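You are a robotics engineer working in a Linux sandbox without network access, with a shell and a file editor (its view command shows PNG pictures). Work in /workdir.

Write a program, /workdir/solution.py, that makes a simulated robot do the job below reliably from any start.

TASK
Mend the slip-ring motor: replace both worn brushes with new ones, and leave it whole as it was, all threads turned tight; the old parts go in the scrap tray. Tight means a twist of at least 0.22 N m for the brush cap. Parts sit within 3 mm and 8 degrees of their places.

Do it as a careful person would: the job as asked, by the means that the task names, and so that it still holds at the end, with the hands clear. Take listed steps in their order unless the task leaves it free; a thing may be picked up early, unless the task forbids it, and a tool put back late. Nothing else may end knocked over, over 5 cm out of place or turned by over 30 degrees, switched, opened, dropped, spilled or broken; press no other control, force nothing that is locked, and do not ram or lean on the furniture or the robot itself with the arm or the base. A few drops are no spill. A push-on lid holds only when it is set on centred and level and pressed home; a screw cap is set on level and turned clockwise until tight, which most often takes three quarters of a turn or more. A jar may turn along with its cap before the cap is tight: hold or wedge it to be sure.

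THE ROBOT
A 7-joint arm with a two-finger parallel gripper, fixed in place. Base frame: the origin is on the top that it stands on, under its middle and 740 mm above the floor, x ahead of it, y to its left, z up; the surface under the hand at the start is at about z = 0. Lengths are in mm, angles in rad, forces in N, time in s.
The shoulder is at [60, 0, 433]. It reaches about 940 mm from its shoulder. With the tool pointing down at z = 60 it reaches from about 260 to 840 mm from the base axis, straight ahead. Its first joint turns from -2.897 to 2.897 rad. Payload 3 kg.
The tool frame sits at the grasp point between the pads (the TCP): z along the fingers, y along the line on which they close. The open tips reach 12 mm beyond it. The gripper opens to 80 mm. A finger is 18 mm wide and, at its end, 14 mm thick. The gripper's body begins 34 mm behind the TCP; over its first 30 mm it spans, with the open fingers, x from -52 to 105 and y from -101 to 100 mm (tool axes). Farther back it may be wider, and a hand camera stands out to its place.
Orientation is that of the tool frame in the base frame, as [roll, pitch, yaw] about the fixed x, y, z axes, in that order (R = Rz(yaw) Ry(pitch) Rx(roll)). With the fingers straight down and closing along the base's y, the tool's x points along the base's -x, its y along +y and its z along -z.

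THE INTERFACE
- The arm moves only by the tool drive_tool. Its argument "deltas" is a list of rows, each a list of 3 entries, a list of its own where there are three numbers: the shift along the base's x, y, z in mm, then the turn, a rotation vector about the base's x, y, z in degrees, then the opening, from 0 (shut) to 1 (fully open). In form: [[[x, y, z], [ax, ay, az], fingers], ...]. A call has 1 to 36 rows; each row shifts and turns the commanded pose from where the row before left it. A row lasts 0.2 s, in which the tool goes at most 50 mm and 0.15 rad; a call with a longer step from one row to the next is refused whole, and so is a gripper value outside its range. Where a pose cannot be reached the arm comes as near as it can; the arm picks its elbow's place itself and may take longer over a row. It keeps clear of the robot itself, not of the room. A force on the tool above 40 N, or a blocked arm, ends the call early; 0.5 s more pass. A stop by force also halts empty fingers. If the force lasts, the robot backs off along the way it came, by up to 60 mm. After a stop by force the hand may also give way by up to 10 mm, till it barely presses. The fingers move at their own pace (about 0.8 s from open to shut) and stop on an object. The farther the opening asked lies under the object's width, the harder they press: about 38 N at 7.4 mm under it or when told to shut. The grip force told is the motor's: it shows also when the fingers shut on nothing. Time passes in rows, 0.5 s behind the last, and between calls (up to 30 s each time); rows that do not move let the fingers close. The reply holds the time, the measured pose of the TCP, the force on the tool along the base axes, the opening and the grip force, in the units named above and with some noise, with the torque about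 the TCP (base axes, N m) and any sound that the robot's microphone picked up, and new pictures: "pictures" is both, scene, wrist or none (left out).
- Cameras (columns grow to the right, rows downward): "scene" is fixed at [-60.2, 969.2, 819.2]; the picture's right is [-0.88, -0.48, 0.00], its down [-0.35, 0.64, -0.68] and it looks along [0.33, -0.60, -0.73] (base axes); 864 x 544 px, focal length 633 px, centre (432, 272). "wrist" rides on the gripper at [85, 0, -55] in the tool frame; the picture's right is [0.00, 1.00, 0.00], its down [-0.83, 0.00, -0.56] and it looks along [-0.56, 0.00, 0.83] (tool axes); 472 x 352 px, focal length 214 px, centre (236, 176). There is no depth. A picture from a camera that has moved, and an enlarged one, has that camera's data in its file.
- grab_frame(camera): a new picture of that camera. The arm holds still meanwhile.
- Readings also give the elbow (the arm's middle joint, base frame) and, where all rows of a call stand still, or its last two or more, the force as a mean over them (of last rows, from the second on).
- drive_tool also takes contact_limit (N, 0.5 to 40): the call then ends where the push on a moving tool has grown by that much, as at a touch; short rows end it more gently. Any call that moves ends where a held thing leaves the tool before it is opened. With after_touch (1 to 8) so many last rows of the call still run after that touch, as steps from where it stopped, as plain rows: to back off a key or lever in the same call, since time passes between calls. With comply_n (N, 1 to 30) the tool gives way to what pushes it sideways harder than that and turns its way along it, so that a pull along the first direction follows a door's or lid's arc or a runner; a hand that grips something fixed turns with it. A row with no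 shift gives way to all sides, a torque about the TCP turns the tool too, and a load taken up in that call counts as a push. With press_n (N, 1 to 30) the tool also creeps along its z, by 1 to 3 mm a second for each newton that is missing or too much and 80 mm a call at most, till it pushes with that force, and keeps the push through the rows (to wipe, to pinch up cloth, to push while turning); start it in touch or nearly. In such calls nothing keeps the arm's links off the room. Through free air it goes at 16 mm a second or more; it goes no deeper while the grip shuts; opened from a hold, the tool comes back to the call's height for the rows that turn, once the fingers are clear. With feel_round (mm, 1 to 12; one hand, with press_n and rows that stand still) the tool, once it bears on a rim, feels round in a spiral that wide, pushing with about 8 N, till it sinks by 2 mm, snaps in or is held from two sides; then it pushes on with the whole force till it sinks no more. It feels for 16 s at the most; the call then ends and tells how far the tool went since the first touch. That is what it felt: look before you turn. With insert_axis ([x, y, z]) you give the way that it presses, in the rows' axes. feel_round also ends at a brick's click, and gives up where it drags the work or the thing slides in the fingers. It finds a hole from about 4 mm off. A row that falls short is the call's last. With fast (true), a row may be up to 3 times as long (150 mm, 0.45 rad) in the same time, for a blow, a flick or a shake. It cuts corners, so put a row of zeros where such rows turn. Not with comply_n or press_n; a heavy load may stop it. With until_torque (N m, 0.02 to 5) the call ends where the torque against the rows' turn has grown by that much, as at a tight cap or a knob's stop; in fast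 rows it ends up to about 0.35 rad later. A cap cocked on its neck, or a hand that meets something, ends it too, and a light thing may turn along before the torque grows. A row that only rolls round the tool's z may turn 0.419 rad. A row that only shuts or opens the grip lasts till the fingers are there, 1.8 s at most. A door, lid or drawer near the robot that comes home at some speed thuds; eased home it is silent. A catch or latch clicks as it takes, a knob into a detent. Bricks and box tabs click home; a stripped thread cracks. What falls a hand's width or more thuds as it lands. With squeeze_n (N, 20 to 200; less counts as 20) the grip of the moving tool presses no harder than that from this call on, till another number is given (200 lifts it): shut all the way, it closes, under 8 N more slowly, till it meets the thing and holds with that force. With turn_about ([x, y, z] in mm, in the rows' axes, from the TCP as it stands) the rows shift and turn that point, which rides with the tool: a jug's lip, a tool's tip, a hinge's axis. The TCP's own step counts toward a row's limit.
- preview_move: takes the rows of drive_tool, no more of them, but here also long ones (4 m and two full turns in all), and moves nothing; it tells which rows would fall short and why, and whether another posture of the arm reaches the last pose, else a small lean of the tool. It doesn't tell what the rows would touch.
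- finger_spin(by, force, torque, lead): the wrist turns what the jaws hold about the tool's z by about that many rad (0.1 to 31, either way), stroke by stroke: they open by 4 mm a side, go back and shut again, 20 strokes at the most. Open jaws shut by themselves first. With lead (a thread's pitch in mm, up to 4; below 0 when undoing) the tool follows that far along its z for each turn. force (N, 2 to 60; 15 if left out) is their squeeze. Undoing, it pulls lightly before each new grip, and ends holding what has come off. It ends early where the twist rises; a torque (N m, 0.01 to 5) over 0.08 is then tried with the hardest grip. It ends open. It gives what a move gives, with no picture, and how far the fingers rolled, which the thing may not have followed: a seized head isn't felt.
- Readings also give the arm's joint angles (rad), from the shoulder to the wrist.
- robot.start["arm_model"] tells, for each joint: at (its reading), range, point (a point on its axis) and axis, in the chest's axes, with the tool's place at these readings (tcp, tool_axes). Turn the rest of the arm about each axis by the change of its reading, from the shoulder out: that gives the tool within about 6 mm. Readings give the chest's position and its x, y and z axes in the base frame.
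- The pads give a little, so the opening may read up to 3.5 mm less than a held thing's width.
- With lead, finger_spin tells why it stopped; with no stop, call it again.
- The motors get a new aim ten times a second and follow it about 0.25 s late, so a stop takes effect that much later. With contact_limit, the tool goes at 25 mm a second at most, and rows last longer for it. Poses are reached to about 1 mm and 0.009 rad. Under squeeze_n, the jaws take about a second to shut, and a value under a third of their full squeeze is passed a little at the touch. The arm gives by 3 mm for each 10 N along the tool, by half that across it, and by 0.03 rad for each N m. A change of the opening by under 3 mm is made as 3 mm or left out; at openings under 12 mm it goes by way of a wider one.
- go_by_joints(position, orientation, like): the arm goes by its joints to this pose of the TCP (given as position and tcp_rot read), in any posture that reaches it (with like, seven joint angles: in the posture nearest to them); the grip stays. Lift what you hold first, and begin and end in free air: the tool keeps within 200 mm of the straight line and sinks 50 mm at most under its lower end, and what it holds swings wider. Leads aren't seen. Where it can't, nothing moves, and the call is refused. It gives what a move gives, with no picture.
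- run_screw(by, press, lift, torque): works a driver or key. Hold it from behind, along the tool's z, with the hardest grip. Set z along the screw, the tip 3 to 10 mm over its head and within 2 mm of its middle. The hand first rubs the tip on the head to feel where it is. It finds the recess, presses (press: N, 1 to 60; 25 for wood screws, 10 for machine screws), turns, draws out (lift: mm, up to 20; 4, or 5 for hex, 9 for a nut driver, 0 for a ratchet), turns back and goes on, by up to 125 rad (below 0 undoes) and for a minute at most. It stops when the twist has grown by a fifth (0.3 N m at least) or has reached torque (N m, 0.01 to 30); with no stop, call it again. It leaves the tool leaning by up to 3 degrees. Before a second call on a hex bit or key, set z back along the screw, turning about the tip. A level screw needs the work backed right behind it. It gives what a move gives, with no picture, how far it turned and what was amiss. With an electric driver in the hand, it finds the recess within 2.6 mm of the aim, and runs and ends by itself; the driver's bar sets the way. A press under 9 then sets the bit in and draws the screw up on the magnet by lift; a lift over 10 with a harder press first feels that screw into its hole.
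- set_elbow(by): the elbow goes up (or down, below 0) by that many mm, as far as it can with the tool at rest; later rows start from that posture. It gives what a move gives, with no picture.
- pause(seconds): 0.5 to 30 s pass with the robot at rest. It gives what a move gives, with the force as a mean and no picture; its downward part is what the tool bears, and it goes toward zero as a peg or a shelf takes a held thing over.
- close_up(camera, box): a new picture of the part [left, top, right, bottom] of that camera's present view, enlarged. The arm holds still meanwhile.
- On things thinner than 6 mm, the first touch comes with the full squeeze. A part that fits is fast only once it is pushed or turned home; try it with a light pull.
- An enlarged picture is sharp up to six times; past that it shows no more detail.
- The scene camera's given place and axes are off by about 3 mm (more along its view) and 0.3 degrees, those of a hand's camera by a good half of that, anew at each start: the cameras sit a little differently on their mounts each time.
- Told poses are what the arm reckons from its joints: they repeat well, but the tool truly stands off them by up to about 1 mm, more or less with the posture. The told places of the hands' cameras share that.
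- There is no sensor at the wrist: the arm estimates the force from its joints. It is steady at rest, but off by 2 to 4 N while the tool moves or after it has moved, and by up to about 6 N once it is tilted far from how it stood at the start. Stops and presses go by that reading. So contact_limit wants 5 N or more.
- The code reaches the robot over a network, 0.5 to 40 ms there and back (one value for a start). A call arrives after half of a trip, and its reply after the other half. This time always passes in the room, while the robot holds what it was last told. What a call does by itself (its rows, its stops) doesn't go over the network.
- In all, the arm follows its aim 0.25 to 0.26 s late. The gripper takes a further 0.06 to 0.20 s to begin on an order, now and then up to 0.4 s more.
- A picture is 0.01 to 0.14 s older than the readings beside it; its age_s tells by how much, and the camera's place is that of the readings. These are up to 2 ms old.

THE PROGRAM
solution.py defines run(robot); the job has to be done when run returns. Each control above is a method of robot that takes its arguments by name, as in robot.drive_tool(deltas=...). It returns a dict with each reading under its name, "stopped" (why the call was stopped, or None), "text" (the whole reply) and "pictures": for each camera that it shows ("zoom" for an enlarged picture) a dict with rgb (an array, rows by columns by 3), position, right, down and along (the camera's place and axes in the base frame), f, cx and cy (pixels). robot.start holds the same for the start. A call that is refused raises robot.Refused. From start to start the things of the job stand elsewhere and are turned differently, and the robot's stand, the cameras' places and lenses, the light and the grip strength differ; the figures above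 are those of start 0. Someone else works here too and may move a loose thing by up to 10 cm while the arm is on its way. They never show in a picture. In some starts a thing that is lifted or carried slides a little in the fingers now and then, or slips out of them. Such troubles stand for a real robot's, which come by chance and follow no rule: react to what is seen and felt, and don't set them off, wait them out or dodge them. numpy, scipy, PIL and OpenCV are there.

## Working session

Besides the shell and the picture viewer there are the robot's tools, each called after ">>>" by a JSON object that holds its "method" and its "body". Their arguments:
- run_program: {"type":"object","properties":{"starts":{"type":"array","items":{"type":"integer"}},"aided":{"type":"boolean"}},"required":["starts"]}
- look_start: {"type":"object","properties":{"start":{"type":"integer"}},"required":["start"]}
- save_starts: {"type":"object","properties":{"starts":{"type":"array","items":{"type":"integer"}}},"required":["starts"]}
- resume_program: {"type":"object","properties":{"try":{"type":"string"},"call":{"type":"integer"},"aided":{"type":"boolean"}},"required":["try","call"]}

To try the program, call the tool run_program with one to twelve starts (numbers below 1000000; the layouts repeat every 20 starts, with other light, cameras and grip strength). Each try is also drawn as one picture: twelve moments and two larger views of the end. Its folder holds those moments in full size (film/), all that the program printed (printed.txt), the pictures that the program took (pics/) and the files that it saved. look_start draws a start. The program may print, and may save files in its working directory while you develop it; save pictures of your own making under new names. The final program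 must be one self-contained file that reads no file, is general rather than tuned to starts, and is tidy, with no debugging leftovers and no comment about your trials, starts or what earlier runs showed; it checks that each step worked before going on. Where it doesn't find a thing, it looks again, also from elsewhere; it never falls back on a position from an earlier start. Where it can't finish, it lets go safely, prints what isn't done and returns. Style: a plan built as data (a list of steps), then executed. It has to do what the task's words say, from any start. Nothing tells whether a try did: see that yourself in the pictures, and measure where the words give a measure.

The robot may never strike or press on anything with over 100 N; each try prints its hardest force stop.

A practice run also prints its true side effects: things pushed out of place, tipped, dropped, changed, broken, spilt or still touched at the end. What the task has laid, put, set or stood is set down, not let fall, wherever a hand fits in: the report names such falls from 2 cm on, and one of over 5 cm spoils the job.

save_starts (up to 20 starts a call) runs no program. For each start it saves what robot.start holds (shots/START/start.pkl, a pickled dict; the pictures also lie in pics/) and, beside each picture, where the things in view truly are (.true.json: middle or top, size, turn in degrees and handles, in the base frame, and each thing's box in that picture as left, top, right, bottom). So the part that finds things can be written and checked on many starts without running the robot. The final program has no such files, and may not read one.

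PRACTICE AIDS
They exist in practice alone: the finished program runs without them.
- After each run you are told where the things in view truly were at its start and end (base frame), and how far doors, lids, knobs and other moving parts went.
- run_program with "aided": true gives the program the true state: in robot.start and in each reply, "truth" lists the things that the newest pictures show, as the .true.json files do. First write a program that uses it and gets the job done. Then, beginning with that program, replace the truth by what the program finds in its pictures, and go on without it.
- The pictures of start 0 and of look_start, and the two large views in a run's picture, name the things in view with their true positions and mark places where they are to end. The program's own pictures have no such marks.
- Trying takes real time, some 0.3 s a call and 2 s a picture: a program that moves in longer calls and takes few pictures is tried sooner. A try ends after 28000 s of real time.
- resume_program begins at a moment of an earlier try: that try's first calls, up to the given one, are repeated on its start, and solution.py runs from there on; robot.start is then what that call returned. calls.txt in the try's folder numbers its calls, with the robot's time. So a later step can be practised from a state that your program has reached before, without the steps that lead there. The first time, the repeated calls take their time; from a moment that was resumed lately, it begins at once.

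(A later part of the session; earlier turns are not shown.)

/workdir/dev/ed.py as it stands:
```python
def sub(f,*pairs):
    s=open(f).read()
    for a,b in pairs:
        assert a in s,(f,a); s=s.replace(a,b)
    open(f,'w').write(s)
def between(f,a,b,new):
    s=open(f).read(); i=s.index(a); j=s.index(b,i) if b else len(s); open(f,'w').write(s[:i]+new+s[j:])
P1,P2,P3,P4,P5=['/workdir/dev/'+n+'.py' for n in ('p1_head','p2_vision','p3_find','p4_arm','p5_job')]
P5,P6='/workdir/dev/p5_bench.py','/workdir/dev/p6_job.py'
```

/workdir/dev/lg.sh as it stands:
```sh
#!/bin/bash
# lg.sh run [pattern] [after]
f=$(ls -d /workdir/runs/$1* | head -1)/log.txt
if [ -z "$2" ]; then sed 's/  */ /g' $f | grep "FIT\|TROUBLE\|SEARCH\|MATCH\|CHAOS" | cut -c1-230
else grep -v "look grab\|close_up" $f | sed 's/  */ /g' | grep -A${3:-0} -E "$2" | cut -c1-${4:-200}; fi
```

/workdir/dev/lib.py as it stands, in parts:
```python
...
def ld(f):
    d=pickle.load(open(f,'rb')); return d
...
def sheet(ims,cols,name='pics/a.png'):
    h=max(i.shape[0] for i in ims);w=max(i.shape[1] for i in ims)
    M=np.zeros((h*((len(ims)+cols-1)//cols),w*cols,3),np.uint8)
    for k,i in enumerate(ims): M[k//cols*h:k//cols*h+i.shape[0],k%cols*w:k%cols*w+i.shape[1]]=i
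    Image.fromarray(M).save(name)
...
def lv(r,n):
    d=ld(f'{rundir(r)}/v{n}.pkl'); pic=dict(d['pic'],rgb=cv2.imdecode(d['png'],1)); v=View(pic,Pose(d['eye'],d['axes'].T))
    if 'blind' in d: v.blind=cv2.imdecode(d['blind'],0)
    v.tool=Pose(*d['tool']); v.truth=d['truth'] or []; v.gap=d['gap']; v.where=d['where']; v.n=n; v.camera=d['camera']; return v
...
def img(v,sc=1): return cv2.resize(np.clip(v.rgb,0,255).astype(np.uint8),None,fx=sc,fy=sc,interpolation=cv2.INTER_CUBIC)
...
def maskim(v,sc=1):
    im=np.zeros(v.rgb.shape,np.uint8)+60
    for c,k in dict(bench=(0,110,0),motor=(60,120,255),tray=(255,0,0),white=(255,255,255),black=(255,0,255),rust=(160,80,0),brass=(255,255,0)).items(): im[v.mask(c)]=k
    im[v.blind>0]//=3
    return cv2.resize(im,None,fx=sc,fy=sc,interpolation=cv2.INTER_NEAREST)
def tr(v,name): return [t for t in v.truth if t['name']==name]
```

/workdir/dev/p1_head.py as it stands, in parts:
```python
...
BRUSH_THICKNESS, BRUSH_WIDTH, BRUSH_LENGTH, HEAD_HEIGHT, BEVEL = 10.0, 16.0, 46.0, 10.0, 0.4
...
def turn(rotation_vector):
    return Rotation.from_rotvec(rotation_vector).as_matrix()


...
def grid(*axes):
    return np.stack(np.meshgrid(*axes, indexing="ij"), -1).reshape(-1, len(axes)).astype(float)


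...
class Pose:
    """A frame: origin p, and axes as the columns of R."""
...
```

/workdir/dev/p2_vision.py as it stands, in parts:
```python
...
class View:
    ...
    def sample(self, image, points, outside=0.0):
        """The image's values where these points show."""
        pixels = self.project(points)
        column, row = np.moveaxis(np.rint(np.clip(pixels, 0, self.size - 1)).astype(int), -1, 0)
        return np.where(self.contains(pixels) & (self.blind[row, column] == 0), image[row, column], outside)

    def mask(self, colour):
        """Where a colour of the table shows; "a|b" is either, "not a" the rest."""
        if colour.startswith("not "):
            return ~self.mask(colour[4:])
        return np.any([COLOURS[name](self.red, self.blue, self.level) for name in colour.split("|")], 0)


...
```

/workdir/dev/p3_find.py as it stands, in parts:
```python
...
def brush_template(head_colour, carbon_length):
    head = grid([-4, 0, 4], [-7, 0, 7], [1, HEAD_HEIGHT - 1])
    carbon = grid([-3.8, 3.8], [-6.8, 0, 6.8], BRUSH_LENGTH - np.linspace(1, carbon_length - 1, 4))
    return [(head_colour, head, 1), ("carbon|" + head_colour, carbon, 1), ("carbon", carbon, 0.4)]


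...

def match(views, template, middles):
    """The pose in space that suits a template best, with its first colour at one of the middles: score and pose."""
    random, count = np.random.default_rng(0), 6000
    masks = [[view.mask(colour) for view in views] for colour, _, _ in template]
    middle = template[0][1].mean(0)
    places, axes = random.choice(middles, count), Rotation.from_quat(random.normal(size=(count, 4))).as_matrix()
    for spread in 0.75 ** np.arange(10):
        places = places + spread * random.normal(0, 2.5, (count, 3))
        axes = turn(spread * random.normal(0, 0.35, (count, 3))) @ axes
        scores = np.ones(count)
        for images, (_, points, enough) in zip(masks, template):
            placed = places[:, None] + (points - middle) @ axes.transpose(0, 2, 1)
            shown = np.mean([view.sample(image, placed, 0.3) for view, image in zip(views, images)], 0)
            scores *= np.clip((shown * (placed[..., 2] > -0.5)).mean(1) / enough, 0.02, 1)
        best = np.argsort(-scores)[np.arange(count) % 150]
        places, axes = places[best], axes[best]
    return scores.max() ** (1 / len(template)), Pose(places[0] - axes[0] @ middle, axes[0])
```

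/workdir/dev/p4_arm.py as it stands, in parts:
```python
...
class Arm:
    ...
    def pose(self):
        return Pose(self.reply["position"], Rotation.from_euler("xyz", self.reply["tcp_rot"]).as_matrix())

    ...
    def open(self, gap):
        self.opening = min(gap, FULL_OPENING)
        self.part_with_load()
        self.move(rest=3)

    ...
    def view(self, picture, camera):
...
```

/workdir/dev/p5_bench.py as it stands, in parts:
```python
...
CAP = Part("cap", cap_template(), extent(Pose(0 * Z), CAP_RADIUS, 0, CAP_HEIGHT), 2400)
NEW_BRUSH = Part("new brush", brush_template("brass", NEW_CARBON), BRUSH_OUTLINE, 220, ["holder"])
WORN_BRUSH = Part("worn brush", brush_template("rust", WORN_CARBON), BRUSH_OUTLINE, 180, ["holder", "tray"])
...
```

```bash
cd /workdir; dev/lg.sh 023_start19 "^#(4[6-9]|5[0-4]) " 1 330; for s in 1 3 5 7 9 12 13 16 18 19; do echo "== $s"; dev/lg.sh 023_start$s | grep -E "MATCH|CHAOS|TROUBLE|FIT brush" | sed -E 's/moved.*\|/|/; s/ [0-9.]+s$//' | cut -c1-170; done 2>&1 | head -150; ls runs/023_start19/film
```

```text
#47 138.2 find/look_from_two_sides/hover/travel p[ 336.3 -223.1 185.1] h60.1 l[-0.14 -0.02] n18 e[-0.36 0.46 0.1 ] F[-0.3, 1.6, 0.2] M0.02 g25.4/0.0 q[ 0.05 -0.69 1.31] 
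 MATCH rust v[13, 14, 15] s0.69 centre[ 352.92 -213.44 52.57] axis[ 0.55 -0.6 0.59] | worn brush [344.0, -201.0, 23.0] yaw -179.0 tilt 0 0.8s
#49 139.8 find/lookouts/hover/travel p[ 336.1 -223. 200.2] h60.2 l[-0.11 0.04] n1 e[-0.45 0.42 0.2 ] F[0.2, 0.3, -1.2] M-0.11 g25.4/0.1 q[-0.03 -0.74 1.46] 
#50 141.9 find/lookouts/hover/travel/straighten p[ 336.2 -223.2 200.1] h60.2 l[-0.14 -0.02] F[0.0, 0.2, 0.1] M0.02 g25.4/0.1 q[-0.02 -0.4 1.44] 
#51 144.8 find/lookouts/hover/travel p[ 616.7 -183. 199.8] h90.0 l[-0.23 -0.09] n12 e[ 0.02 -0.07 -0.2 ] F[-0.9, -0.1, 0.6] M0.08 g25.4/0.1 q[ 0.47 -0.15 1.17] 
#53 149.8 find/look_from_two_sides/hover/travel p[ 171. -570.1 245.3] h41.5 l[-0.01 0.15] n29 e[ 98.38 85.57 130.3 ] F[-0.1, 1.1, 0.3] M0.06 g25.4/0.1 q[ 0.43 -0.58 0.8 ] stopped in row 22: the force on the tool passed its limit at 101 N (the readings are from 
TROUBLE find/look_from_two_sides/hover/travel ('stopped in row 22: the force on the tool passed its limit at 101 N (the readings are from after the stop); the commanded pose is now the measured one',)
#54 154.7 see_slots/hover/travel p[ 390.9 -260.2 185. ] h179.8 l[-0.32 0.29] n22 e[0.71 0.28 0. ] F[-0.7, 0.8, 0.7] M0.06 g25.4/0.1 q[ 0.17 -0.18 -0.71] 
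 FIT holder_shape v17 q0.74 p[ 330.03 -260.41 130.8 ] h-0.1 moved[-0.16 0.08 0.8 ] [ 0. 0. -0.07] | worn brush [340.0, -260.0, 125.0] yaw 180.0 tilt 0 0.1s
== 1
CHAOS dropped cap (16.755680890106404, 60.97055060522446, 195)
 MATCH black v[9, 10, 11] s0.88 centre[-18.53 457.19 25.05] axis[-0.21 0.98 0. ] | brush cap [-15.0, 459.0, 17.0] yaw -114.0 tilt 0
CHAOS dropped worn brush (-17.16984518428688, 59.36336680528509, 199)
 MATCH rust v[13, 14, 15] s0.93 centre[302.21 437.62 7.36] axis[-0.03 -1. 0. ] | worn brush [301.0, 438.0, 5.0] yaw -91.0 tilt 90
CHAOS dropped worn brush (112.1496125507332, 135, 115)
 MATCH rust v[17, 18, 19] s0.84 centre[201.77 542.98 9.55] axis[ 1. -0.02 0.02] | worn brush [201.0, 543.0, 8.0] yaw -90.0 tilt 90
 MATCH brass v[20, 21, 22] s0.90 centre[370.2 237.22 25.72] axis[-0.05 -0.02 -1. ] | new brush [370.0, 238.0, 27.0] yaw -90.0 tilt 0
 FIT brush_shape v21 q0.58 p[368.99 236.62 46.35] h-3.8 | new brush [370.0, 238.0, 27.0] yaw -90.0 tilt 0
 FIT brush_shape v21 q0.52 p[372.67 240.21 45.27] h75.3 | new brush [370.0, 238.0, 27.0] yaw -90.0 tilt 0
 FIT brush_shape v21 q0.80 p[370.35 237.71 49.97] h90.4 | new brush [370.0, 238.0, 27.0] yaw -90.0 tilt 0
 FIT brush_shape v21 q0.53 p[372. 237.77 47.73] h133.1 | new brush [370.0, 238.0, 27.0] yaw -90.0 tilt 0
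 FIT brush_shape v23 q0.88 p[370.42 237.65 50.28] h-89.6 | new brush [370.0, 238.0, 27.0] yaw -90.0 tilt 0
CHAOS dropped new brush (-39.64971549091937, 31.638722984619047, 199)
 MATCH brass v[24, 25, 26] s0.94 centre[218.73 373.57 7.84] axis[ 0.37 -0.93 -0.03] | new brush [218.0, 374.0, 8.0] yaw 21.0 tilt 90
 MATCH brass v[27, 28, 29] s0.90 centre[370.04 282.13 27.8 ] axis[-0.03 0.04 -1. ] | new brush [370.0, 282.0, 27.0] yaw -90.0 tilt 0
 FIT brush_shape v28 q0.57 p[373.66 278.72 50.5 ] h2.8 | new brush [370.0, 282.0, 27.0] yaw -90.0 tilt 0
 FIT brush_shape v28 q0.77 p[370.54 281.76 50.34] h90.3 | new brush [370.0, 282.0, 27.0] yaw -90.0 tilt 0
 FIT brush_shape v28 q0.80 p[370.5 281.74 50.36] h90.4 | new brush [370.0, 282.0, 27.0] yaw -90.0 tilt 0
 FIT brush_shape v28 q0.46 p[370.11 280.93 51.41] h143.0 | new brush [370.0, 282.0, 27.0] yaw -90.0 tilt 0
 FIT brush_shape v30 q0.86 p[370.62 281.77 50.62] h-89.9 | new brush [370.0, 282.0, 27.0] yaw -90.0 tilt 0
CHAOS dropped new brush (-181.71719966906045, 14.722420301533027, 115)
 MATCH brass v[31, 32, 33] s0.82 centre[349.5 250.06 15.05] axis[-0.91 0.09 -0.4 ] | new brush [349.0, 250.0, 16.0] yaw -91.0 tilt 66
== 3
CHAOS dropped cap (-43.21813160102562, 54.003451249765845, 195)
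TROUBLE find ('the cap is not found',)
CHAOS dropped worn brush (17.36696547535695, 46.89784181978223, 199)
 MATCH rust v[15, 16, 17] s0.85 centre[237.07 349.05 8.4 ] axis[-1. -0.04 -0.01] | worn brush [238.0, 349.0, 8.0] yaw -88.0 tilt 90
CHAOS dropped worn brush (107.38957120430103, 135, 115)
 MATCH rust v[19, 20, 21] s0.89 centre[196.14 438.82 10.13] axis[ 1. -0.02 -0.08] | worn brush [196.0, 437.0, 8.0] yaw -90.0 tilt 90
 MATCH brass v[22, 23, 24] s0.89 centre[371.94 182.02 24.48] axis[ 0.02 0. -1. ] | new brush [370.0, 182.0, 27.0] yaw -90.0 tilt 0
 FIT brush_shape v23 q0.57 p[368.9 182.61 45.19] h-3.1 | new brush [370.0, 182.0, 27.0] yaw -90.0 tilt 0
 FIT brush_shape v23 q0.48 p[372.12 183.25 48.86] h68.6 | new brush [370.0, 182.0, 27.0] yaw -90.0 tilt 0
 FIT brush_shape v23 q0.84 p[370.36 182.16 51.28] h89.9 | new brush [370.0, 182.0, 27.0] yaw -90.0 tilt 0
 FIT brush_shape v23 q0.46 p[372.13 182.06 47.42] h131.6 | new brush [370.0, 182.0, 27.0] yaw -90.0 tilt 0
 FIT brush_shape v25 q0.90 p[370.16 181.72 51.33] h-90.0 | new brush [370.0, 182.0, 27.0] yaw -90.0 tilt 0
CHAOS dropped new brush (-44.964772649979686, 58.88253052866354, 199)
 MATCH brass v[26, 27, 28] s0.96 centre[276.24 301.64 7.82] axis[ 0.74 -0.68 -0.03] | new brush [276.0, 302.0, 8.0] yaw -132.0 tilt 90
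 MATCH brass v[29, 30, 31] s0.91 centre[369.98 139.04 27.61] axis[ 0.02 0.07 -1. ] | new brush [370.0, 138.0, 27.0] yaw -90.0 tilt 0
 FIT brush_shape v30 q0.58 p[373.35 135.3 50.87] h1.1 | new brush [370.0, 138.0, 27.0] yaw -90.0 tilt 0
 FIT brush_shape v30 q0.47 p[370.25 137.52 49.68] h55.5 | new brush [370.0, 138.0, 27.0] yaw -90.0 tilt 0
 FIT brush_shape v30 q0.81 p[370.17 138.12 50.86] h91.1 | new brush [370.0, 138.0, 27.0] yaw -90.0 tilt 0
 FIT brush_shape v30 q0.50 p[372.16 134.36 50.13] h135.4 | new brush [370.0, 138.0, 27.0] yaw -90.0 tilt 0
 FIT brush_shape v32 q0.82 p[370.4 138.27 50.48] h-90.1 | new brush [370.0, 138.0, 27.0] yaw -90.0 tilt 0
CHAOS dropped new brush (-154.18820425605776, 13.09149206922605, 115)
 MATCH brass v[33, 34, 35] s0.91 centre[291.46 176.9 9.07] axis[ 1. 0.02 -0.04] | new brush [291.0, 176.0, 8.0] yaw -90.0 tilt 90
== 5
CHAOS dropped cap (-8.287292825408159, 68.02738309506144, 195)
 MATCH black v[7, 8, 9] s0.88 centre[292.05 265.56 26.65] axis[-0.96 0.27 0.11] | brush cap [293.0, 273.0, 17.0] yaw -90.0 tilt 0
CHAOS dropped worn brush (4.124923388885087, 24.623942841452596, 199)
 MATCH rust v[11, 12, 13] s0.87 centre[202.38 368.23 7.47] axis[-0.52 0.85 -0.02] | worn brush [203.0, 369.0, 5.0] yaw -60.0 tilt 90
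CHAOS dropped worn brush (205.37336627231025, 135, 115)
 MATCH rust v[15, 16, 17] s0.81 centre[224.84 485.82 22.84] axis[-0.02 0.2 -0.98] | worn brush [225.0, 485.0, 23.0] yaw -90.0 tilt 0
 MATCH brass v[18, 19, 20] s0.85 centre[370.65 88.36 27.03] axis[ 0.06 -0.01 -1. ] | new brush [370.0, 88.0, 27.0] yaw -90.0 tilt 0
 FIT brush_shape v19 q0.53 p[366.78 90.92 49.46] h-1.7 | new brush [370.0, 88.0, 27.0] yaw -90.0 tilt 0
 FIT brush_shape v19 q0.48 p[369.88 88.61 43.85] h29.7 | new brush [370.0, 88.0, 27.0] yaw -90.0 tilt 0
 FIT brush_shape v19 q0.80 p[369.29 87.62 50.95] h88.7 | new brush [370.0, 88.0, 27.0] yaw -90.0 tilt 0
 FIT brush_shape v19 q0.45 p[371.17 88.58 55.74] h115.4 | new brush [370.0, 88.0, 27.0] yaw -90.0 tilt 0
 FIT brush_shape v21 q0.81 p[369.9 88.6 48.96] h-90.3 | new brush [370.0, 88.0, 27.0] yaw -90.0 tilt 0
CHAOS dropped new brush (-46.14520373412866, 79.45764594183078, 199)
 MATCH brass v[22, 23, 24] s0.97 centre[226.54 235.44 6.66] axis[ 0.98 0.22 -0.01] | new brush [226.0, 236.0, 5.0] yaw 15.0 tilt 90
 MATCH brass v[25, 26, 27] s0.87 centre[369.95 132.74 27.4 ] axis[ 0.02 0.01 -1. ] | new brush [370.0, 132.0, 27.0] yaw -90.0 tilt 0
 FIT brush_shape v26 q0.58 p[372.87 128.88 50.11] h3.8 | new brush [370.0, 132.0, 27.0] yaw -90.0 tilt 0
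 FIT brush_shape v26 q0.60 p[371.12 130.3 44.61] h86.7 | new brush [370.0, 132.0, 27.0] yaw -90.0 tilt 0
 FIT brush_shape v26 q0.78 p[369.71 131.9 49.99] h90.3 | new brush [370.0, 132.0, 27.0] yaw -90.0 tilt 0
 FIT brush_shape v26 q0.44 p[368.42 130.95 51.73] h118.4 | new brush [370.0, 132.0, 27.0] yaw -90.0 tilt 0
 FIT brush_shape v28 q0.90 p[369.67 131.92 49.61] h-90.1 | new brush [370.0, 132.0, 27.0] yaw -90.0 tilt 0
CHAOS dropped new brush (-151.7894591853461, 5.443440908812633, 115)
 MATCH brass v[29, 30, 31] s0.93 centre[307.07 129.39 8.79] axis[ 0.99 0.1 -0.01] | new brush [307.0, 129.0, 8.0] yaw -85.0 tilt 90
== 7
CHAOS dropped cap (-18.960939535544554, 52.77188378098722, 195)
 MATCH black v[7, 8, 9] s0.84 centre[ 59.3 416.53 27.98] axis[-0.38 -0.91 -0.16] | brush cap [66.0, 415.0, 17.0] yaw -91.0 tilt 180
CHAOS dropped worn brush (-14.3233383025066, 29.62869382374207, 199)
 MATCH rust v[11, 12, 13] s0.92 centre[186.55 426.04 7.87] axis[-0.17 -0.99 -0.02] | worn brush [185.0, 427.0, 5.0] yaw -119.0 tilt 90
CHAOS dropped worn brush (130.9194156873549, 135, 115)
 MATCH rust v[15, 16, 17] s0.81 centre[145.35 562.8 8.59] axis[-1. -0.02 -0.03] | worn brush [146.0, 561.0, 8.0] yaw -90.0 tilt 90
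 MATCH brass v[18, 19, 20] s0.89 centre[270.25 237.99 28.2 ] axis[ 0.01 0.02 -1. ] | new brush [270.0, 238.0, 27.0] yaw -90.0 tilt 0
 FIT brush_shape v19 q0.42 p[268.05 235.69 51.01] h-8.0 | new brush [270.0, 238.0, 27.0] yaw -90.0 tilt 0
 FIT brush_shape v19 q0.44 p[268.49 234.81 49.27] h45.6 | new brush [270.0, 238.0, 27.0] yaw -90.0 tilt 0
 FIT brush_shape v19 q0.83 p[270.15 238.01 49.82] h89.5 | new brush [270.0, 238.0, 27.0] yaw -90.0 tilt 0
 FIT brush_shape v19 q0.57 p[268.7 237.15 54.82] h95.3 | new brush [270.0, 238.0, 27.0] yaw -90.0 tilt 0
 FIT brush_shape v21 q0.86 p[270.27 238.28 49.85] h-90.3 | new brush [270.0, 238.0, 27.0] yaw -90.0 tilt 0
CHAOS dropped new brush (-52.47614792083459, 98.41630429216835, 199)
 MATCH brass v[22, 23, 24] s0.95 centre[128.55 356. 8.08] axis[ 0.98 0.16 -0.07] | new brush [128.0, 356.0, 5.0] yaw -176.0 tilt 90
 MATCH brass v[25, 26, 27] s0.89 centre[270.29 281.27 26.55] axis[-0. -0.01 -1. ] | new brush [270.0, 282.0, 27.0] yaw -90.0 tilt 0
 FIT brush_shape v26 q0.51 p[273.15 278.73 50.11] h0.2 | new brush [270.0, 282.0, 27.0] yaw -90.0 tilt 0
 FIT brush_shape v26 q0.81 p[270.27 281.83 50.27] h90.1 | new brush [270.0, 282.0, 27.0] yaw -90.0 tilt 0
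 FIT brush_shape v26 q0.81 p[270.27 281.83 50.27] h90.1 | new brush [270.0, 282.0, 27.0] yaw -90.0 tilt 0
 FIT brush_shape v26 q0.41 p[270.43 281.41 53.91] h154.4 | new brush [270.0, 282.0, 27.0] yaw -90.0 tilt 0
 FIT brush_shape v28 q0.88 p[270.14 282.23 49.86] h-90.1 | new brush [270.0, 282.0, 27.0] yaw -90.0 tilt 0
CHAOS dropped new brush (-149.68380632952795, 20.81266983103328, 115)
 MATCH brass v[29, 30, 31] s0.85 centre[249.47 298.44 14.19] axis[-0.78 -0.51 -0.36] | new brush [249.0, 299.0, 16.0] yaw -64.0 tilt 67
== 9
CHAOS dropped cap (-31.908121620697862, 69.53418856964112, 195)
 MATCH black v[7, 8, 9] s0.88 centre[458.69 -1.68 26.25] axis[-0.54 -0.84 -0.05] | brush cap [456.0, 1.0, 17.0] yaw -112.0 tilt 0
CHAOS dropped worn brush (-9.294490254625387, 62.77759627523506, 199)
 MATCH rust v[11, 12, 13] s0.89 centre[415.13 174.91 6.49] axis[ 0.43 0.9 -0.01] | worn brush [416.0, 174.0, 5.0] yaw -109.0 tilt 90
CHAOS dropped worn brush (114.4031006374734, 135, 115)
 MATCH rust v[15, 16, 17] s0.94 centre[491.86 216.38 7.82] axis[ 0.77 -0.64 0. ] | worn brush [493.0, 216.0, 5.0] yaw -37.0 tilt 90
 MATCH brass v[18, 19, 20] s0.88 centre[ 394.6 -129.35 26.13] axis[-0.02 -0.03 -1. ] | new brush [395.0, -129.0, 27.0] yaw -135.0 tilt 0
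 FIT brush_shape v19 q0.53 p[ 396.4 -127.86 49.01] h-1.9 | new brush [395.0, -129.0, 27.0] yaw -135.0 tilt 0
 FIT brush_shape v19 q0.81 p[ 394.24 -128.23 50.02] h45.4 | new brush [395.0, -129.0, 27.0] yaw -135.0 tilt 0
 FIT brush_shape v19 q0.47 p[ 394.95 -129.29 48.71] h98.2 | new brush [395.0, -129.0, 27.0] yaw -135.0 tilt 0
 FIT brush_shape v19 q0.58 p[ 393.7 -126.24 44.61] h132.8 | new brush [395.0, -129.0, 27.0] yaw -135.0 tilt 0
 FIT brush_shape v21 q0.89 p[ 394.47 -128.54 50.43] h-135.0 | new brush [395.0, -129.0, 27.0] yaw -135.0 tilt 0
CHAOS dropped new brush (-36.881370837580924, 33.90456482695015, 199)
 MATCH brass v[22, 23, 24] s0.94 centre[403.42 99.72 9.47] axis[-0.11 -0.99 0.11] | new brush [404.0, 100.0, 5.0] yaw 83.0 tilt 90
 MATCH brass v[25, 26, 27] s0.81 centre[425.94 -97.53 27.64] axis[ 0.02 0.01 -1. ] | new brush [426.0, -98.0, 27.0] yaw -135.0 tilt 0
 FIT brush_shape v26 q0.43 p[424.44 -99.77 54.14] h-1.5 | new brush [426.0, -98.0, 27.0] yaw -135.0 tilt 0
 FIT brush_shape v26 q0.83 p[425.38 -97.19 50.15] h44.9 | new brush [426.0, -98.0, 27.0] yaw -135.0 tilt 0
 FIT brush_shape v26 q0.43 p[423.83 -98.83 50.98] h79.3 | new brush [426.0, -98.0, 27.0] yaw -135.0 tilt 0
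 FIT brush_shape v26 q0.50 p[ 425.72 -102.29 51.06] h139.4 | new brush [426.0, -98.0, 27.0] yaw -135.0 tilt 0
 FIT brush_shape v28 q0.89 p[425.35 -97.57 50.42] h-134.9 | new brush [426.0, -98.0, 27.0] yaw -135.0 tilt 0
CHAOS dropped new brush (-173.44413403382964, 18.724006667208577, 115)
 MATCH brass v[29, 30, 31] s0.86 centre[386.13 -95.41 23.82] axis[-0.01 0.04 -1. ] | new brush [387.0, -95.0, 23.0] yaw -135.0 tilt 0
== 12
CHAOS dropped cap (26.069054090234843, 47.334166649620116, 195)
TROUBLE find/look_from_two_sides/hover/easiest ('there is no room for the hand',)
CHAOS dropped worn brush (0.08179513742695121, 55.881669257456075, 199)
 MATCH rust v[13, 14, 15] s0.88 centre[226.32 290.35 8.81] axis[ 0.94 -0.32 -0.07] | worn brush [227.0, 290.0, 8.0] yaw -106.0 tilt 90
CHAOS dropped worn brush (187.59463427411913, 135, 115)
 MATCH rust v[17, 18, 19] s0.85 centre[174.58 467.58 22.52] axis[-0.06 0.15 -0.99] | worn brush [175.0, 467.0, 23.0] yaw -90.0 tilt 0
 MATCH brass v[20, 21, 22] s0.94 centre[319.43 87.86 27.17] axis[ 0. -0.04 -1. ] | new brush [320.0, 88.0, 27.0] yaw -90.0 tilt 0
 FIT brush_shape v21 q0.48 p[316.73 90.81 50.55] h-1.1 | new brush [320.0, 88.0, 27.0] yaw -90.0 tilt 0
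 FIT brush_shape v21 q0.51 p[318.91 88.63 52.82] h64.9 | new brush [320.0, 88.0, 27.0] yaw -90.0 tilt 0
 FIT brush_shape v21 q0.85 p[319.68 87.9 50.35] h89.2 | new brush [320.0, 88.0, 27.0] yaw -90.0 tilt 0
 FIT brush_shape v21 q0.46 p[318.81 88.22 50.26] h122.5 | new brush [320.0, 88.0, 27.0] yaw -90.0 tilt 0
 FIT brush_shape v23 q0.90 p[319.85 87.71 50.45] h-90.1 | new brush [320.0, 88.0, 27.0] yaw -90.0 tilt 0
CHAOS dropped new brush (-43.08405070284894, 72.09962476568163, 199)
 MATCH brass v[25, 26, 27] s0.42 centre[-74.49 688.14 70.82] axis[0.49 0.85 0.18] | worn brush [175.0, 467.0, 23.0] yaw -90.0 tilt 0
 MATCH brass v[28, 29, 30] s0.90 centre[321.23 129.95 24.97] axis[ 0.07 -0.04 -1. ] | new brush [320.0, 132.0, 27.0] yaw -90.0 tilt 0
 MATCH brass v[31, 32, 33] s0.92 centre[320.36 132.5 25.45] axis[-0.02 0.05 -1. ] | new brush [320.0, 132.0, 27.0] yaw -90.0 tilt 0
 FIT brush_shape v32 q0.60 p[317.68 133.76 45.51] h-10.0 | new brush [320.0, 132.0, 27.0] yaw -90.0 tilt 0
 FIT brush_shape v32 q0.45 p[322.03 132.09 45.7 ] h50.7 | new brush [320.0, 132.0, 27.0] yaw -90.0 tilt 0
 FIT brush_shape v32 q0.83 p[319.84 131.86 49.67] h90.1 | new brush [320.0, 132.0, 27.0] yaw -90.0 tilt 0
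 FIT brush_shape v32 q0.51 p[321. 132.1 49.14] h131.3 | new brush [320.0, 132.0, 27.0] yaw -90.0 tilt 0
 FIT brush_shape v34 q0.90 p[319.84 131.86 50.45] h-89.9 | new brush [320.0, 132.0, 27.0] yaw -90.0 tilt 0
CHAOS dropped new brush (-131.65384196544358, 0.5830299682583906, 115)
 MATCH brass v[35, 36, 37] s0.93 centre[348.07 190.86 9.03] axis[-0.86 0.5 0.06] | new brush [348.0, 191.0, 5.0] yaw 147.0 tilt 90
== 13
CHAOS dropped cap (-31.063422771585767, 67.79711023036536, 195)
 MATCH black v[7, 8, 9] s0.87 centre[ 567.18 -180.29 18.59] axis[ 0.08 -0.16 0.98] | brush cap [568.0, -183.0, 17.0] yaw -163.0 tilt 180
CHAOS dropped worn brush (4.4340272293333705, 55.75346990861603, 199)
 MATCH rust v[11, 12, 13] s0.78 centre[ 549.25 -110.97 23.09] axis[-0.24 -0.05 -0.97] | worn brush [551.0, -107.0, 24.0] yaw -45.0 tilt 24
CHAOS dropped worn brush (137.28988624246438, 135, 115)
 MATCH rust v[15, 16, 17] s0.83 centre[394.41 -76.46 22.68] axis[-0.01 0.01 -1. ] | worn brush [394.0, -76.0, 23.0] yaw -45.0 tilt 0
 MATCH brass v[18, 19, 20] s0.80 centre[ 730.05 -205.9 25.31] axis[ 0.06 0.04 -1. ] | new brush [730.0, -207.0, 27.0] yaw -45.0 tilt 0
 FIT brush_shape v19 q0.55 p[ 728.47 -205.47 50.59] h-29.5 | new brush [730.0, -207.0, 27.0] yaw -45.0 tilt 0
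 FIT brush_shape v19 q0.53 p[ 730.52 -209.89 46.09] h42.1 | new brush [730.0, -207.0, 27.0] yaw -45.0 tilt 0
 FIT brush_shape v19 q0.90 p[ 729.51 -206.62 50.54] h133.7 | new brush [730.0, -207.0, 27.0] yaw -45.0 tilt 0
00_0s.png
01_7s.png
02_79s.png
03_95s.png
04_110s.png
05_123s.png
06_150s.png
07_168s.png
08_190s.png
09_212s.png
10_251s.png
11_269s.png
```

```bash
cd /workdir; python3 - <<'E'
exec(open('dev/lib.py').read())
ims=[np.array(Image.open('runs/023_start19/film/06_150s.png').convert('RGB'))]
v=lv('023_start19',16); ims+= [img(v),maskim(v)]
for n in (12,13,14,15): ims.append(img(lv('023_start19',n)))
ims.append(maskim(lv('023_start19',14)));ims.append(maskim(lv('023_start19',15)))
sheet([cv2.resize(i,(472,352)) for i in ims],3)
E
```

```text
(no output)
```

View /workdir/pics/a.png

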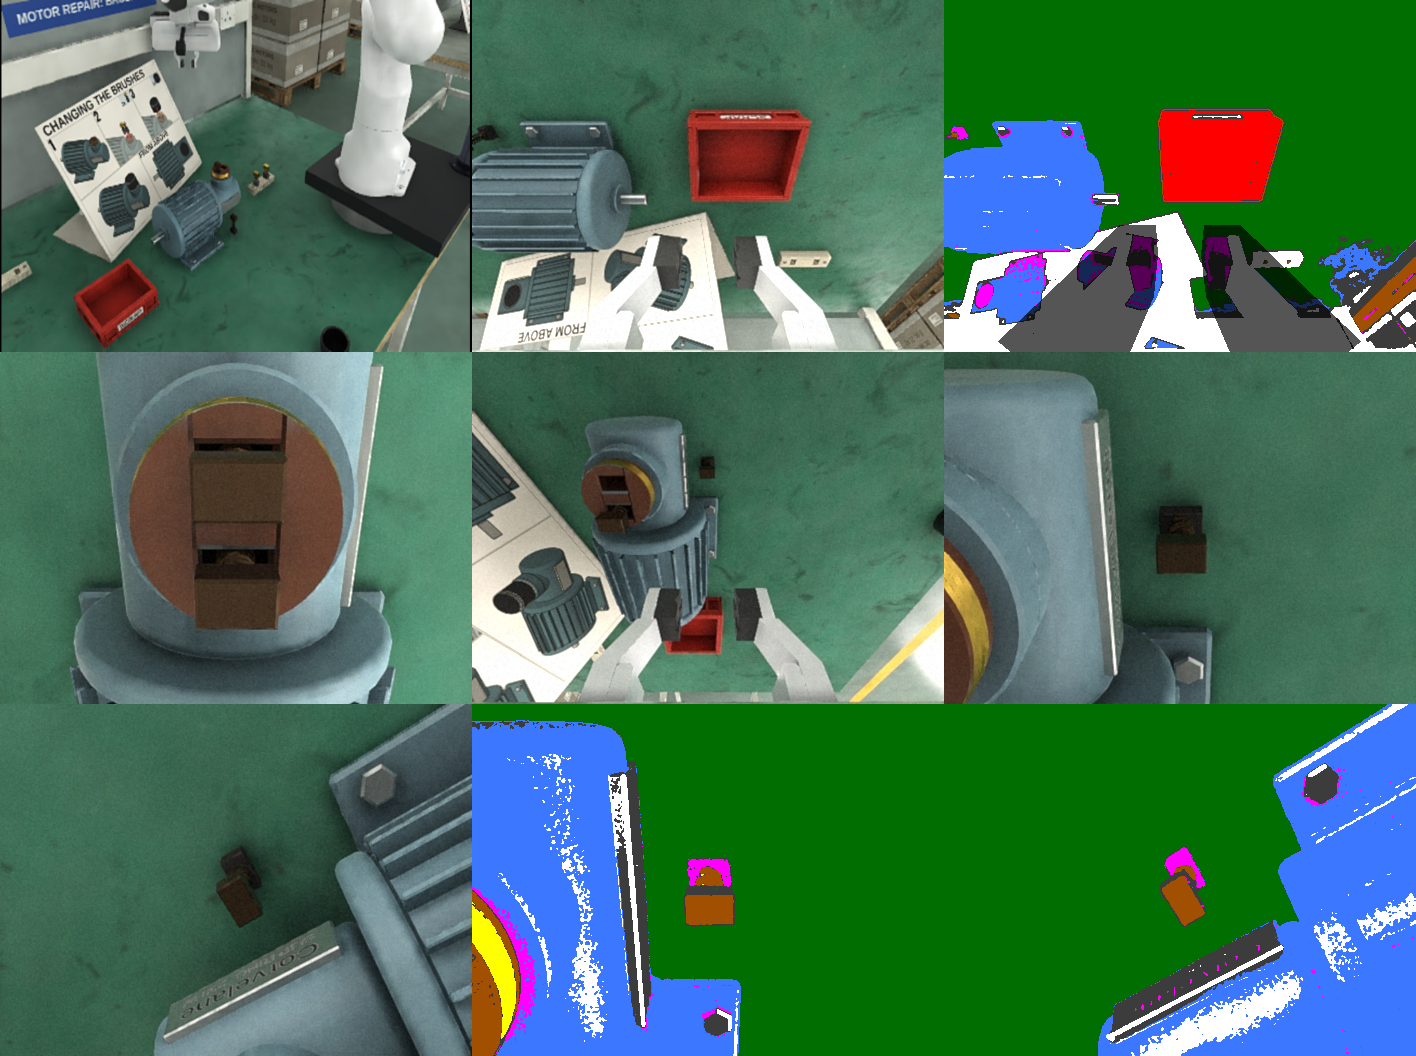

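```bash
cd /workdir; grep -h "MATCH black" runs/023_*/log.txt | sed 's/  */ /g'| cut -c1-150; python3 - <<'E'
exec(open('dev/lib.py').read())
ims=[]
for r in sorted(glob.glob('runs/023_*')):
    for f in sorted(glob.glob(r+'/m*.pkl')):
        m=ld(f)
        if m['colour']=='black':
            for n in m['views'][1:]:
                v=lv(r,n); im=np.clip((img(v)/255.)**0.5*255,0,255).astype(np.uint8); t=tr(v,'brush cap'); cv2.putText(im,f"{r[9:]} {n} {t and t[0].get('tilt')}",(5,20),0,.6,(255,255,0),2); ims.append(cv2.resize(im,(378,282)))
sheet(ims,4)
E
```

```text
 MATCH black v[9, 10, 11] s0.88 centre[-18.53 457.19 25.05] axis[-0.21 0.98 0. ] | brush cap [-15.0, 459.0, 17.0] yaw -114.0 tilt 0 0.6s
 MATCH black v[7, 8, 9] s0.87 centre[ 567.18 -180.29 18.59] axis[ 0.08 -0.16 0.98] | brush cap [568.0, -183.0, 17.0] yaw -163.0 tilt 180 0.7s
 MATCH black v[9, 10, 11] s0.74 centre[314.37 78.01 25.24] axis[1. 0.03 0.04] | brush cap [318.0, 76.0, 27.0] yaw 179.0 tilt 90 0.7s
 MATCH black v[9, 10, 11] s0.83 centre[420.39 136.04 26.24] axis[ 0.97 -0.25 0.08] | brush cap [423.0, 142.0, 17.0] yaw -135.0 tilt 180 0.7s
 MATCH black v[7, 8, 9] s0.88 centre[292.05 265.56 26.65] axis[-0.96 0.27 0.11] | brush cap [293.0, 273.0, 17.0] yaw -90.0 tilt 0 0.6s
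 MATCH black v[7, 8, 9] s0.84 centre[ 59.3 416.53 27.98] axis[-0.38 -0.91 -0.16] | brush cap [66.0, 415.0, 17.0] yaw -91.0 tilt 180 0.6s
 MATCH black v[7, 8, 9] s0.88 centre[458.69 -1.68 26.25] axis[-0.54 -0.84 -0.05] | brush cap [456.0, 1.0, 17.0] yaw -112.0 tilt 0 0.5s
```

View /workdir/pics/a.png

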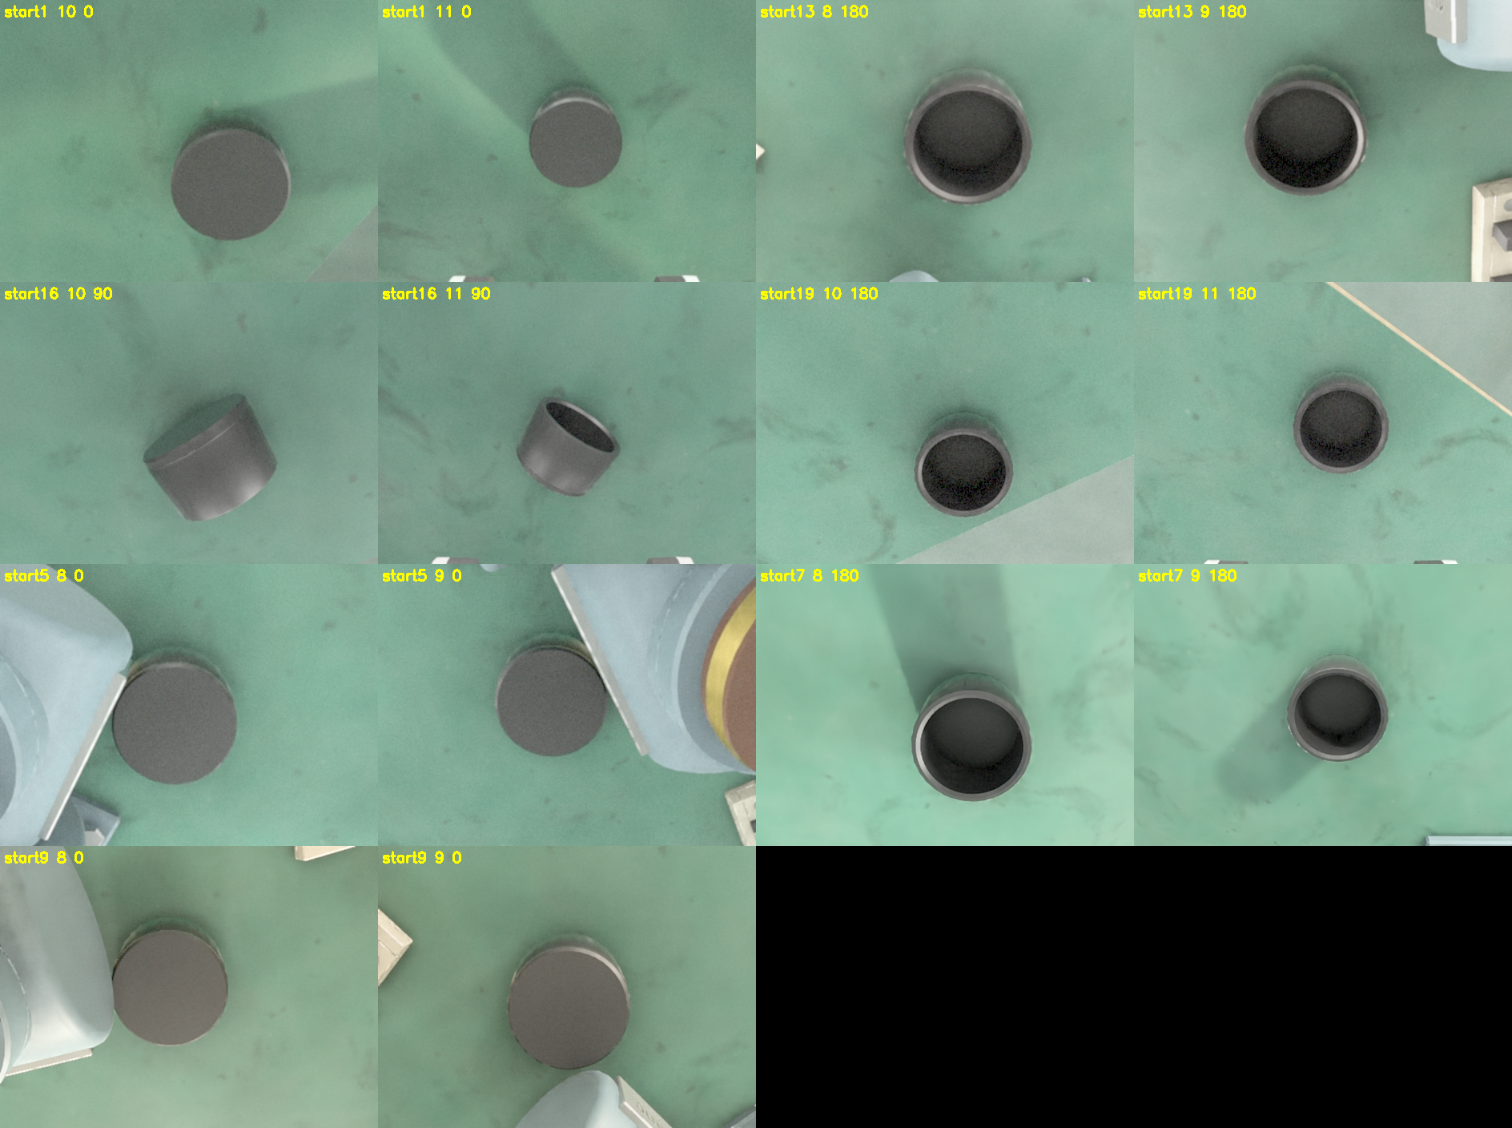

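```bash
cd /workdir; python3 - <<'E'
exec(open('/workdir/dev/ed.py').read())
between(P3,'def match(',None,'''def match(views, template, ray):
    """The pose in space that suits a template best, with its first colour near a point of the ray: score and pose."""
    random, count = np.random.default_rng(0), 8000
    masks = [[view.mask(colour) for view in views] for colour, _, _ in template]
    middle = template[0][1].mean(0)
    places = random.choice(ray, count) + random.normal(0, 2.5, (count, 3))
    core = places[:, None] + grid(*[[-3, 0, 3]] * 3)
    inside = np.mean([view.sample(image, core, 0.3) for view, image in zip(views, masks[0])], (0, 2))
    places = random.choice(places[inside >= 0.9 * inside.max()], count)
    axes = Rotation.from_quat(random.normal(size=(count, 4))).as_matrix()
    for spread in 0.75 ** np.arange(1, 11):
        scores = np.ones(count)
        for images, (_, points, enough) in zip(masks, template):
            placed = places[:, None] + (points - middle) @ axes.transpose(0, 2, 1)
            shown = np.mean([view.sample(image, placed, 0.3) for view, image in zip(views, images)], 0)
            scores *= np.clip((shown * (placed[..., 2] > -0.5)).mean(1) / enough, 0.02, 1)
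        order = np.argsort(-scores)[np.arange(count) % 200]
        best = Pose(places[order[0]] - axes[order[0]] @ middle, axes[order[0]])
        places = places[order] + spread * random.normal(0, 2.5, (count, 3))
        axes = turn(spread * random.normal(0, 0.3, (count, 3))) @ axes[order]
    return scores.max() ** (1 / len(template)), best
''')
sub(P3,('''    return [(head_colour, head, 1), ("carbon|" + head_colour, carbon, 1), ("carbon", carbon, 0.4)]''',
'''    spring = grid([-1.5, 1.5], [-1.5, 1.5], np.linspace(HEAD_HEIGHT + 2, BRUSH_LENGTH - carbon_length - 2, 3))
    return [(head_colour, head, 1), ("carbon|" + head_colour, np.vstack([spring, carbon]), 1), ("carbon", carbon, 0.4)]'''))
E
cat > dev/t10.py <<'E'
exec(open('/workdir/dev/lib.py').read())
import sys
from multiprocessing import Pool
def one(f):
    r=os.path.dirname(f); m=ld(f); vs=[lv(r,n) for n in m['views']]
    part={'black':CAP,'brass':NEW_BRUSH,'rust':WORN_BRUSH}[m['colour']]
    s,F=match(vs,part.template,m['middles']); c=F((16.5 if part is CAP else 23)*Z)
    ts=[t for v in vs for t in v.truth if part.name in t['name']]
    if not ts: return f"{f} s{s:.2f} no truth"
    t=min(ts,key=lambda t:np.linalg.norm(t['centre']-c))
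    return f"{f[5:]:22s} {m['colour']:5s} s{m['s']:.2f}->{s:.2f} err{c-t['centre']} tilt {np.degrees(np.arccos(-F.R[2,2])):.0f}/{t.get('tilt')}"
fs=sorted(glob.glob(f'runs/{sys.argv[1]}*/m*.pkl'))
with Pool(8) as p: print(*sorted(p.map(one,fs),key=lambda l:l.split()[1]),sep='\n')
E
nproc; OMP_NUM_THREADS=1 python3 dev/t10.py 023
```

```text
2
023_start1/m11.pkl     black s0.88->0.88 err[-3.53 -1.48  8.27] tilt 92/0
023_start13/m9.pkl     black s0.87->0.88 err[-0.55  2.39  2.42] tilt 9/180
023_start16/m11.pkl    black s0.74->0.74 err[-3.99  2.04 -1.89] tilt 92/90
023_start19/m11.pkl    black s0.83->0.83 err[-1.56 -6.07  9.99] tilt 87/180
023_start5/m9.pkl      black s0.88->0.88 err[2.03 4.   9.12] tilt 94/0
023_start7/m9.pkl      black s0.84->0.84 err[-7.3   0.33 11.6 ] tilt 97/180
023_start9/m9.pkl      black s0.88->0.88 err[-6.23  3.37 10.85] tilt 100/0
023_start1/m22.pkl     brass s0.90->0.92 err[ 0.24 -0.67 -0.88] tilt 3/0
023_start1/m26.pkl     brass s0.94->0.95 err[ 1.09 -0.01 -0.3 ] tilt 87/90
023_start1/m29.pkl     brass s0.90->0.92 err[ 0.76 -0.15  0.71] tilt 2/0
023_start1/m33.pkl     brass s0.82->0.86 err[ 0.34 -0.01 -0.74] tilt 70/66
023_start12/m22.pkl    brass s0.94->0.95 err[-0.5  -0.22  0.58] tilt 2/0
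023_start12/m27.pkl    brass s0.42->0.43 err[-205.63  520.28   65.2 ] tilt 110/90
023_start12/m30.pkl    brass s0.90->0.92 err[ 0.97 -1.6   0.85] tilt 5/0
023_start12/m33.pkl    brass s0.92->0.93 err[-0.    1.47 -0.97] tilt 6/0
023_start12/m37.pkl    brass s0.93->0.92 err[-1.6   1.75  2.58] tilt 91/90
023_start13/m20.pkl    brass s0.80->0.82 err[0.4  2.37 0.5 ] tilt 10/0
023_start13/m24.pkl    brass s0.90->0.90 err[-0.13  0.24  1.02] tilt 84/90
023_start13/m27.pkl    brass s0.78->0.79 err[-0.61  2.53  4.95] tilt 6/0
023_start13/m31.pkl    brass s0.91->0.90 err[-0.15  0.16  1.95] tilt 86/90
023_start16/m22.pkl    brass s0.93->0.93 err[ 0.11  0.47 -0.51] tilt 3/0
023_start16/m26.pkl    brass s0.97->0.96 err[ 0.35 -0.9   2.15] tilt 89/90
023_start16/m29.pkl    brass s0.94->0.93 err[ 0.83  0.32 -1.46] tilt 2/0
023_start16/m33.pkl    brass s0.97->0.97 err[-0.24 -1.07  2.14] tilt 90/90
023_start18/m18.pkl    brass s0.89->0.90 err[-0.34 -0.27  1.02] tilt 1/0
023_start18/m22.pkl    brass s0.94->0.93 err[-1.44 -3.29  3.13] tilt 89/90
023_start18/m25.pkl    brass s0.92->0.93 err[ 0.06 -0.46  0.77] tilt 2/0
023_start18/m29.pkl    brass s0.91->0.92 err[-1.16 -0.78  2.83] tilt 2/0
023_start19/m23.pkl    brass s0.88->0.89 err[-1.56 -1.02 -1.02] tilt 6/0
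023_start19/m27.pkl    brass s0.97->0.97 err[ 0.99 -0.86  4.14] tilt 96/90
023_start19/m30.pkl    brass s0.93->0.95 err[ 0.91 -0.24  0.29] tilt 3/0
023_start19/m34.pkl    brass s0.95->0.94 err[ 0.53 -1.33 -0.1 ] tilt 89/90
023_start3/m24.pkl     brass s0.89->0.90 err[ 1.42 -1.53 -2.29] tilt 3/0
023_start3/m28.pkl     brass s0.96->0.94 err[ 0.55 -0.11  0.81] tilt 86/90
023_start3/m31.pkl     brass s0.91->0.92 err[0.62 0.48 2.39] tilt 2/0
023_start3/m35.pkl     brass s0.91->0.91 err[0.64 1.2  1.75] tilt 89/90
023_start5/m20.pkl     brass s0.85->0.87 err[-0.06 -0.09  0.08] tilt 2/0
023_start5/m24.pkl     brass s0.97->0.97 err[ 0.84 -1.67  2.18] tilt 90/90
023_start5/m27.pkl     brass s0.87->0.89 err[-0.05 -0.04  1.13] tilt 3/0
023_start5/m31.pkl     brass s0.93->0.92 err[ 0.36  0.02 -0.27] tilt 88/90
023_start7/m20.pkl     brass s0.89->0.91 err[-0.23  0.21  1.1 ] tilt 2/0
023_start7/m24.pkl     brass s0.95->0.94 err[2.31 0.91 4.61] tilt 86/90
023_start7/m27.pkl     brass s0.89->0.90 err[ 0.2  -0.72 -0.26] tilt 1/0
023_start7/m31.pkl     brass s0.85->0.89 err[ 0.44 -0.55 -1.56] tilt 70/67
023_start9/m20.pkl     brass s0.88->0.88 err[-0.15 -0.87 -1.42] tilt 3/0
023_start9/m24.pkl     brass s0.94->0.92 err[ 0.21 -0.46  4.99] tilt 93/90
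023_start9/m27.pkl     brass s0.81->0.83 err[0.14 0.23 0.75] tilt 3/0
023_start9/m31.pkl     brass s0.86->0.88 err[-0.44  0.11  1.22] tilt 2/0
023_start1/m15.pkl     rust  s0.93->0.91 err[ 0.4  -1.71  2.84] tilt 92/90
023_start1/m19.pkl     rust  s0.84->0.81 err[0.79 0.21 0.88] tilt 87/90
023_start12/m15.pkl    rust  s0.88->0.85 err[ 0.35 -0.06 -1.01] tilt 91/90
023_start12/m19.pkl    rust  s0.85->0.83 err[-0.46 -0.8   0.58] tilt 1/0
023_start13/m13.pkl    rust  s0.78->0.68 err[ 0.05 -2.23  3.03] tilt 164/24
023_start13/m17.pkl    rust  s0.83->0.85 err[ 0.12 -0.23  0.47] tilt 1/0
023_start16/m15.pkl    rust  s0.85->0.85 err[-1.09 -1.51  2.07] tilt 94/90
023_start16/m19.pkl    rust  s0.92->0.89 err[0.16 0.26 2.83] tilt 91/90
023_start18/m11.pkl    rust  s0.87->0.84 err[ 0.77 -1.25  1.86] tilt 92/90
023_start18/m15.pkl    rust  s0.94->0.93 err[0.52 0.7  2.17] tilt 90/90
023_start19/m15.pkl    rust  s0.69->0.79 err[ 1.45 -1.18  0.01] tilt 10/0
023_start19/m20.pkl    rust  s0.83->0.80 err[ 1.28 -1.21  0.32] tilt 88/90
023_start3/m17.pkl     rust  s0.85->0.84 err[-1.03  0.55 -0.37] tilt 88/90
023_start3/m21.pkl     rust  s0.89->0.85 err[-0.01  0.79  1.85] tilt 86/90
023_start5/m13.pkl     rust  s0.87->0.87 err[-0.23 -0.56  2.41] tilt 90/90
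023_start5/m17.pkl     rust  s0.81->0.80 err[0.16 0.16 0.82] tilt 11/0
023_start7/m13.pkl     rust  s0.92->0.89 err[ 1.6  -2.07  2.38] tilt 90/90
023_start7/m17.pkl     rust  s0.81->0.76 err[-0.63  1.79  0.25] tilt 88/90
023_start9/m13.pkl     rust  s0.89->0.90 err[0.3  1.12 2.35] tilt 90/90
023_start9/m17.pkl     rust  s0.94->0.90 err[-1.7   0.65  3.87] tilt 94/90
```

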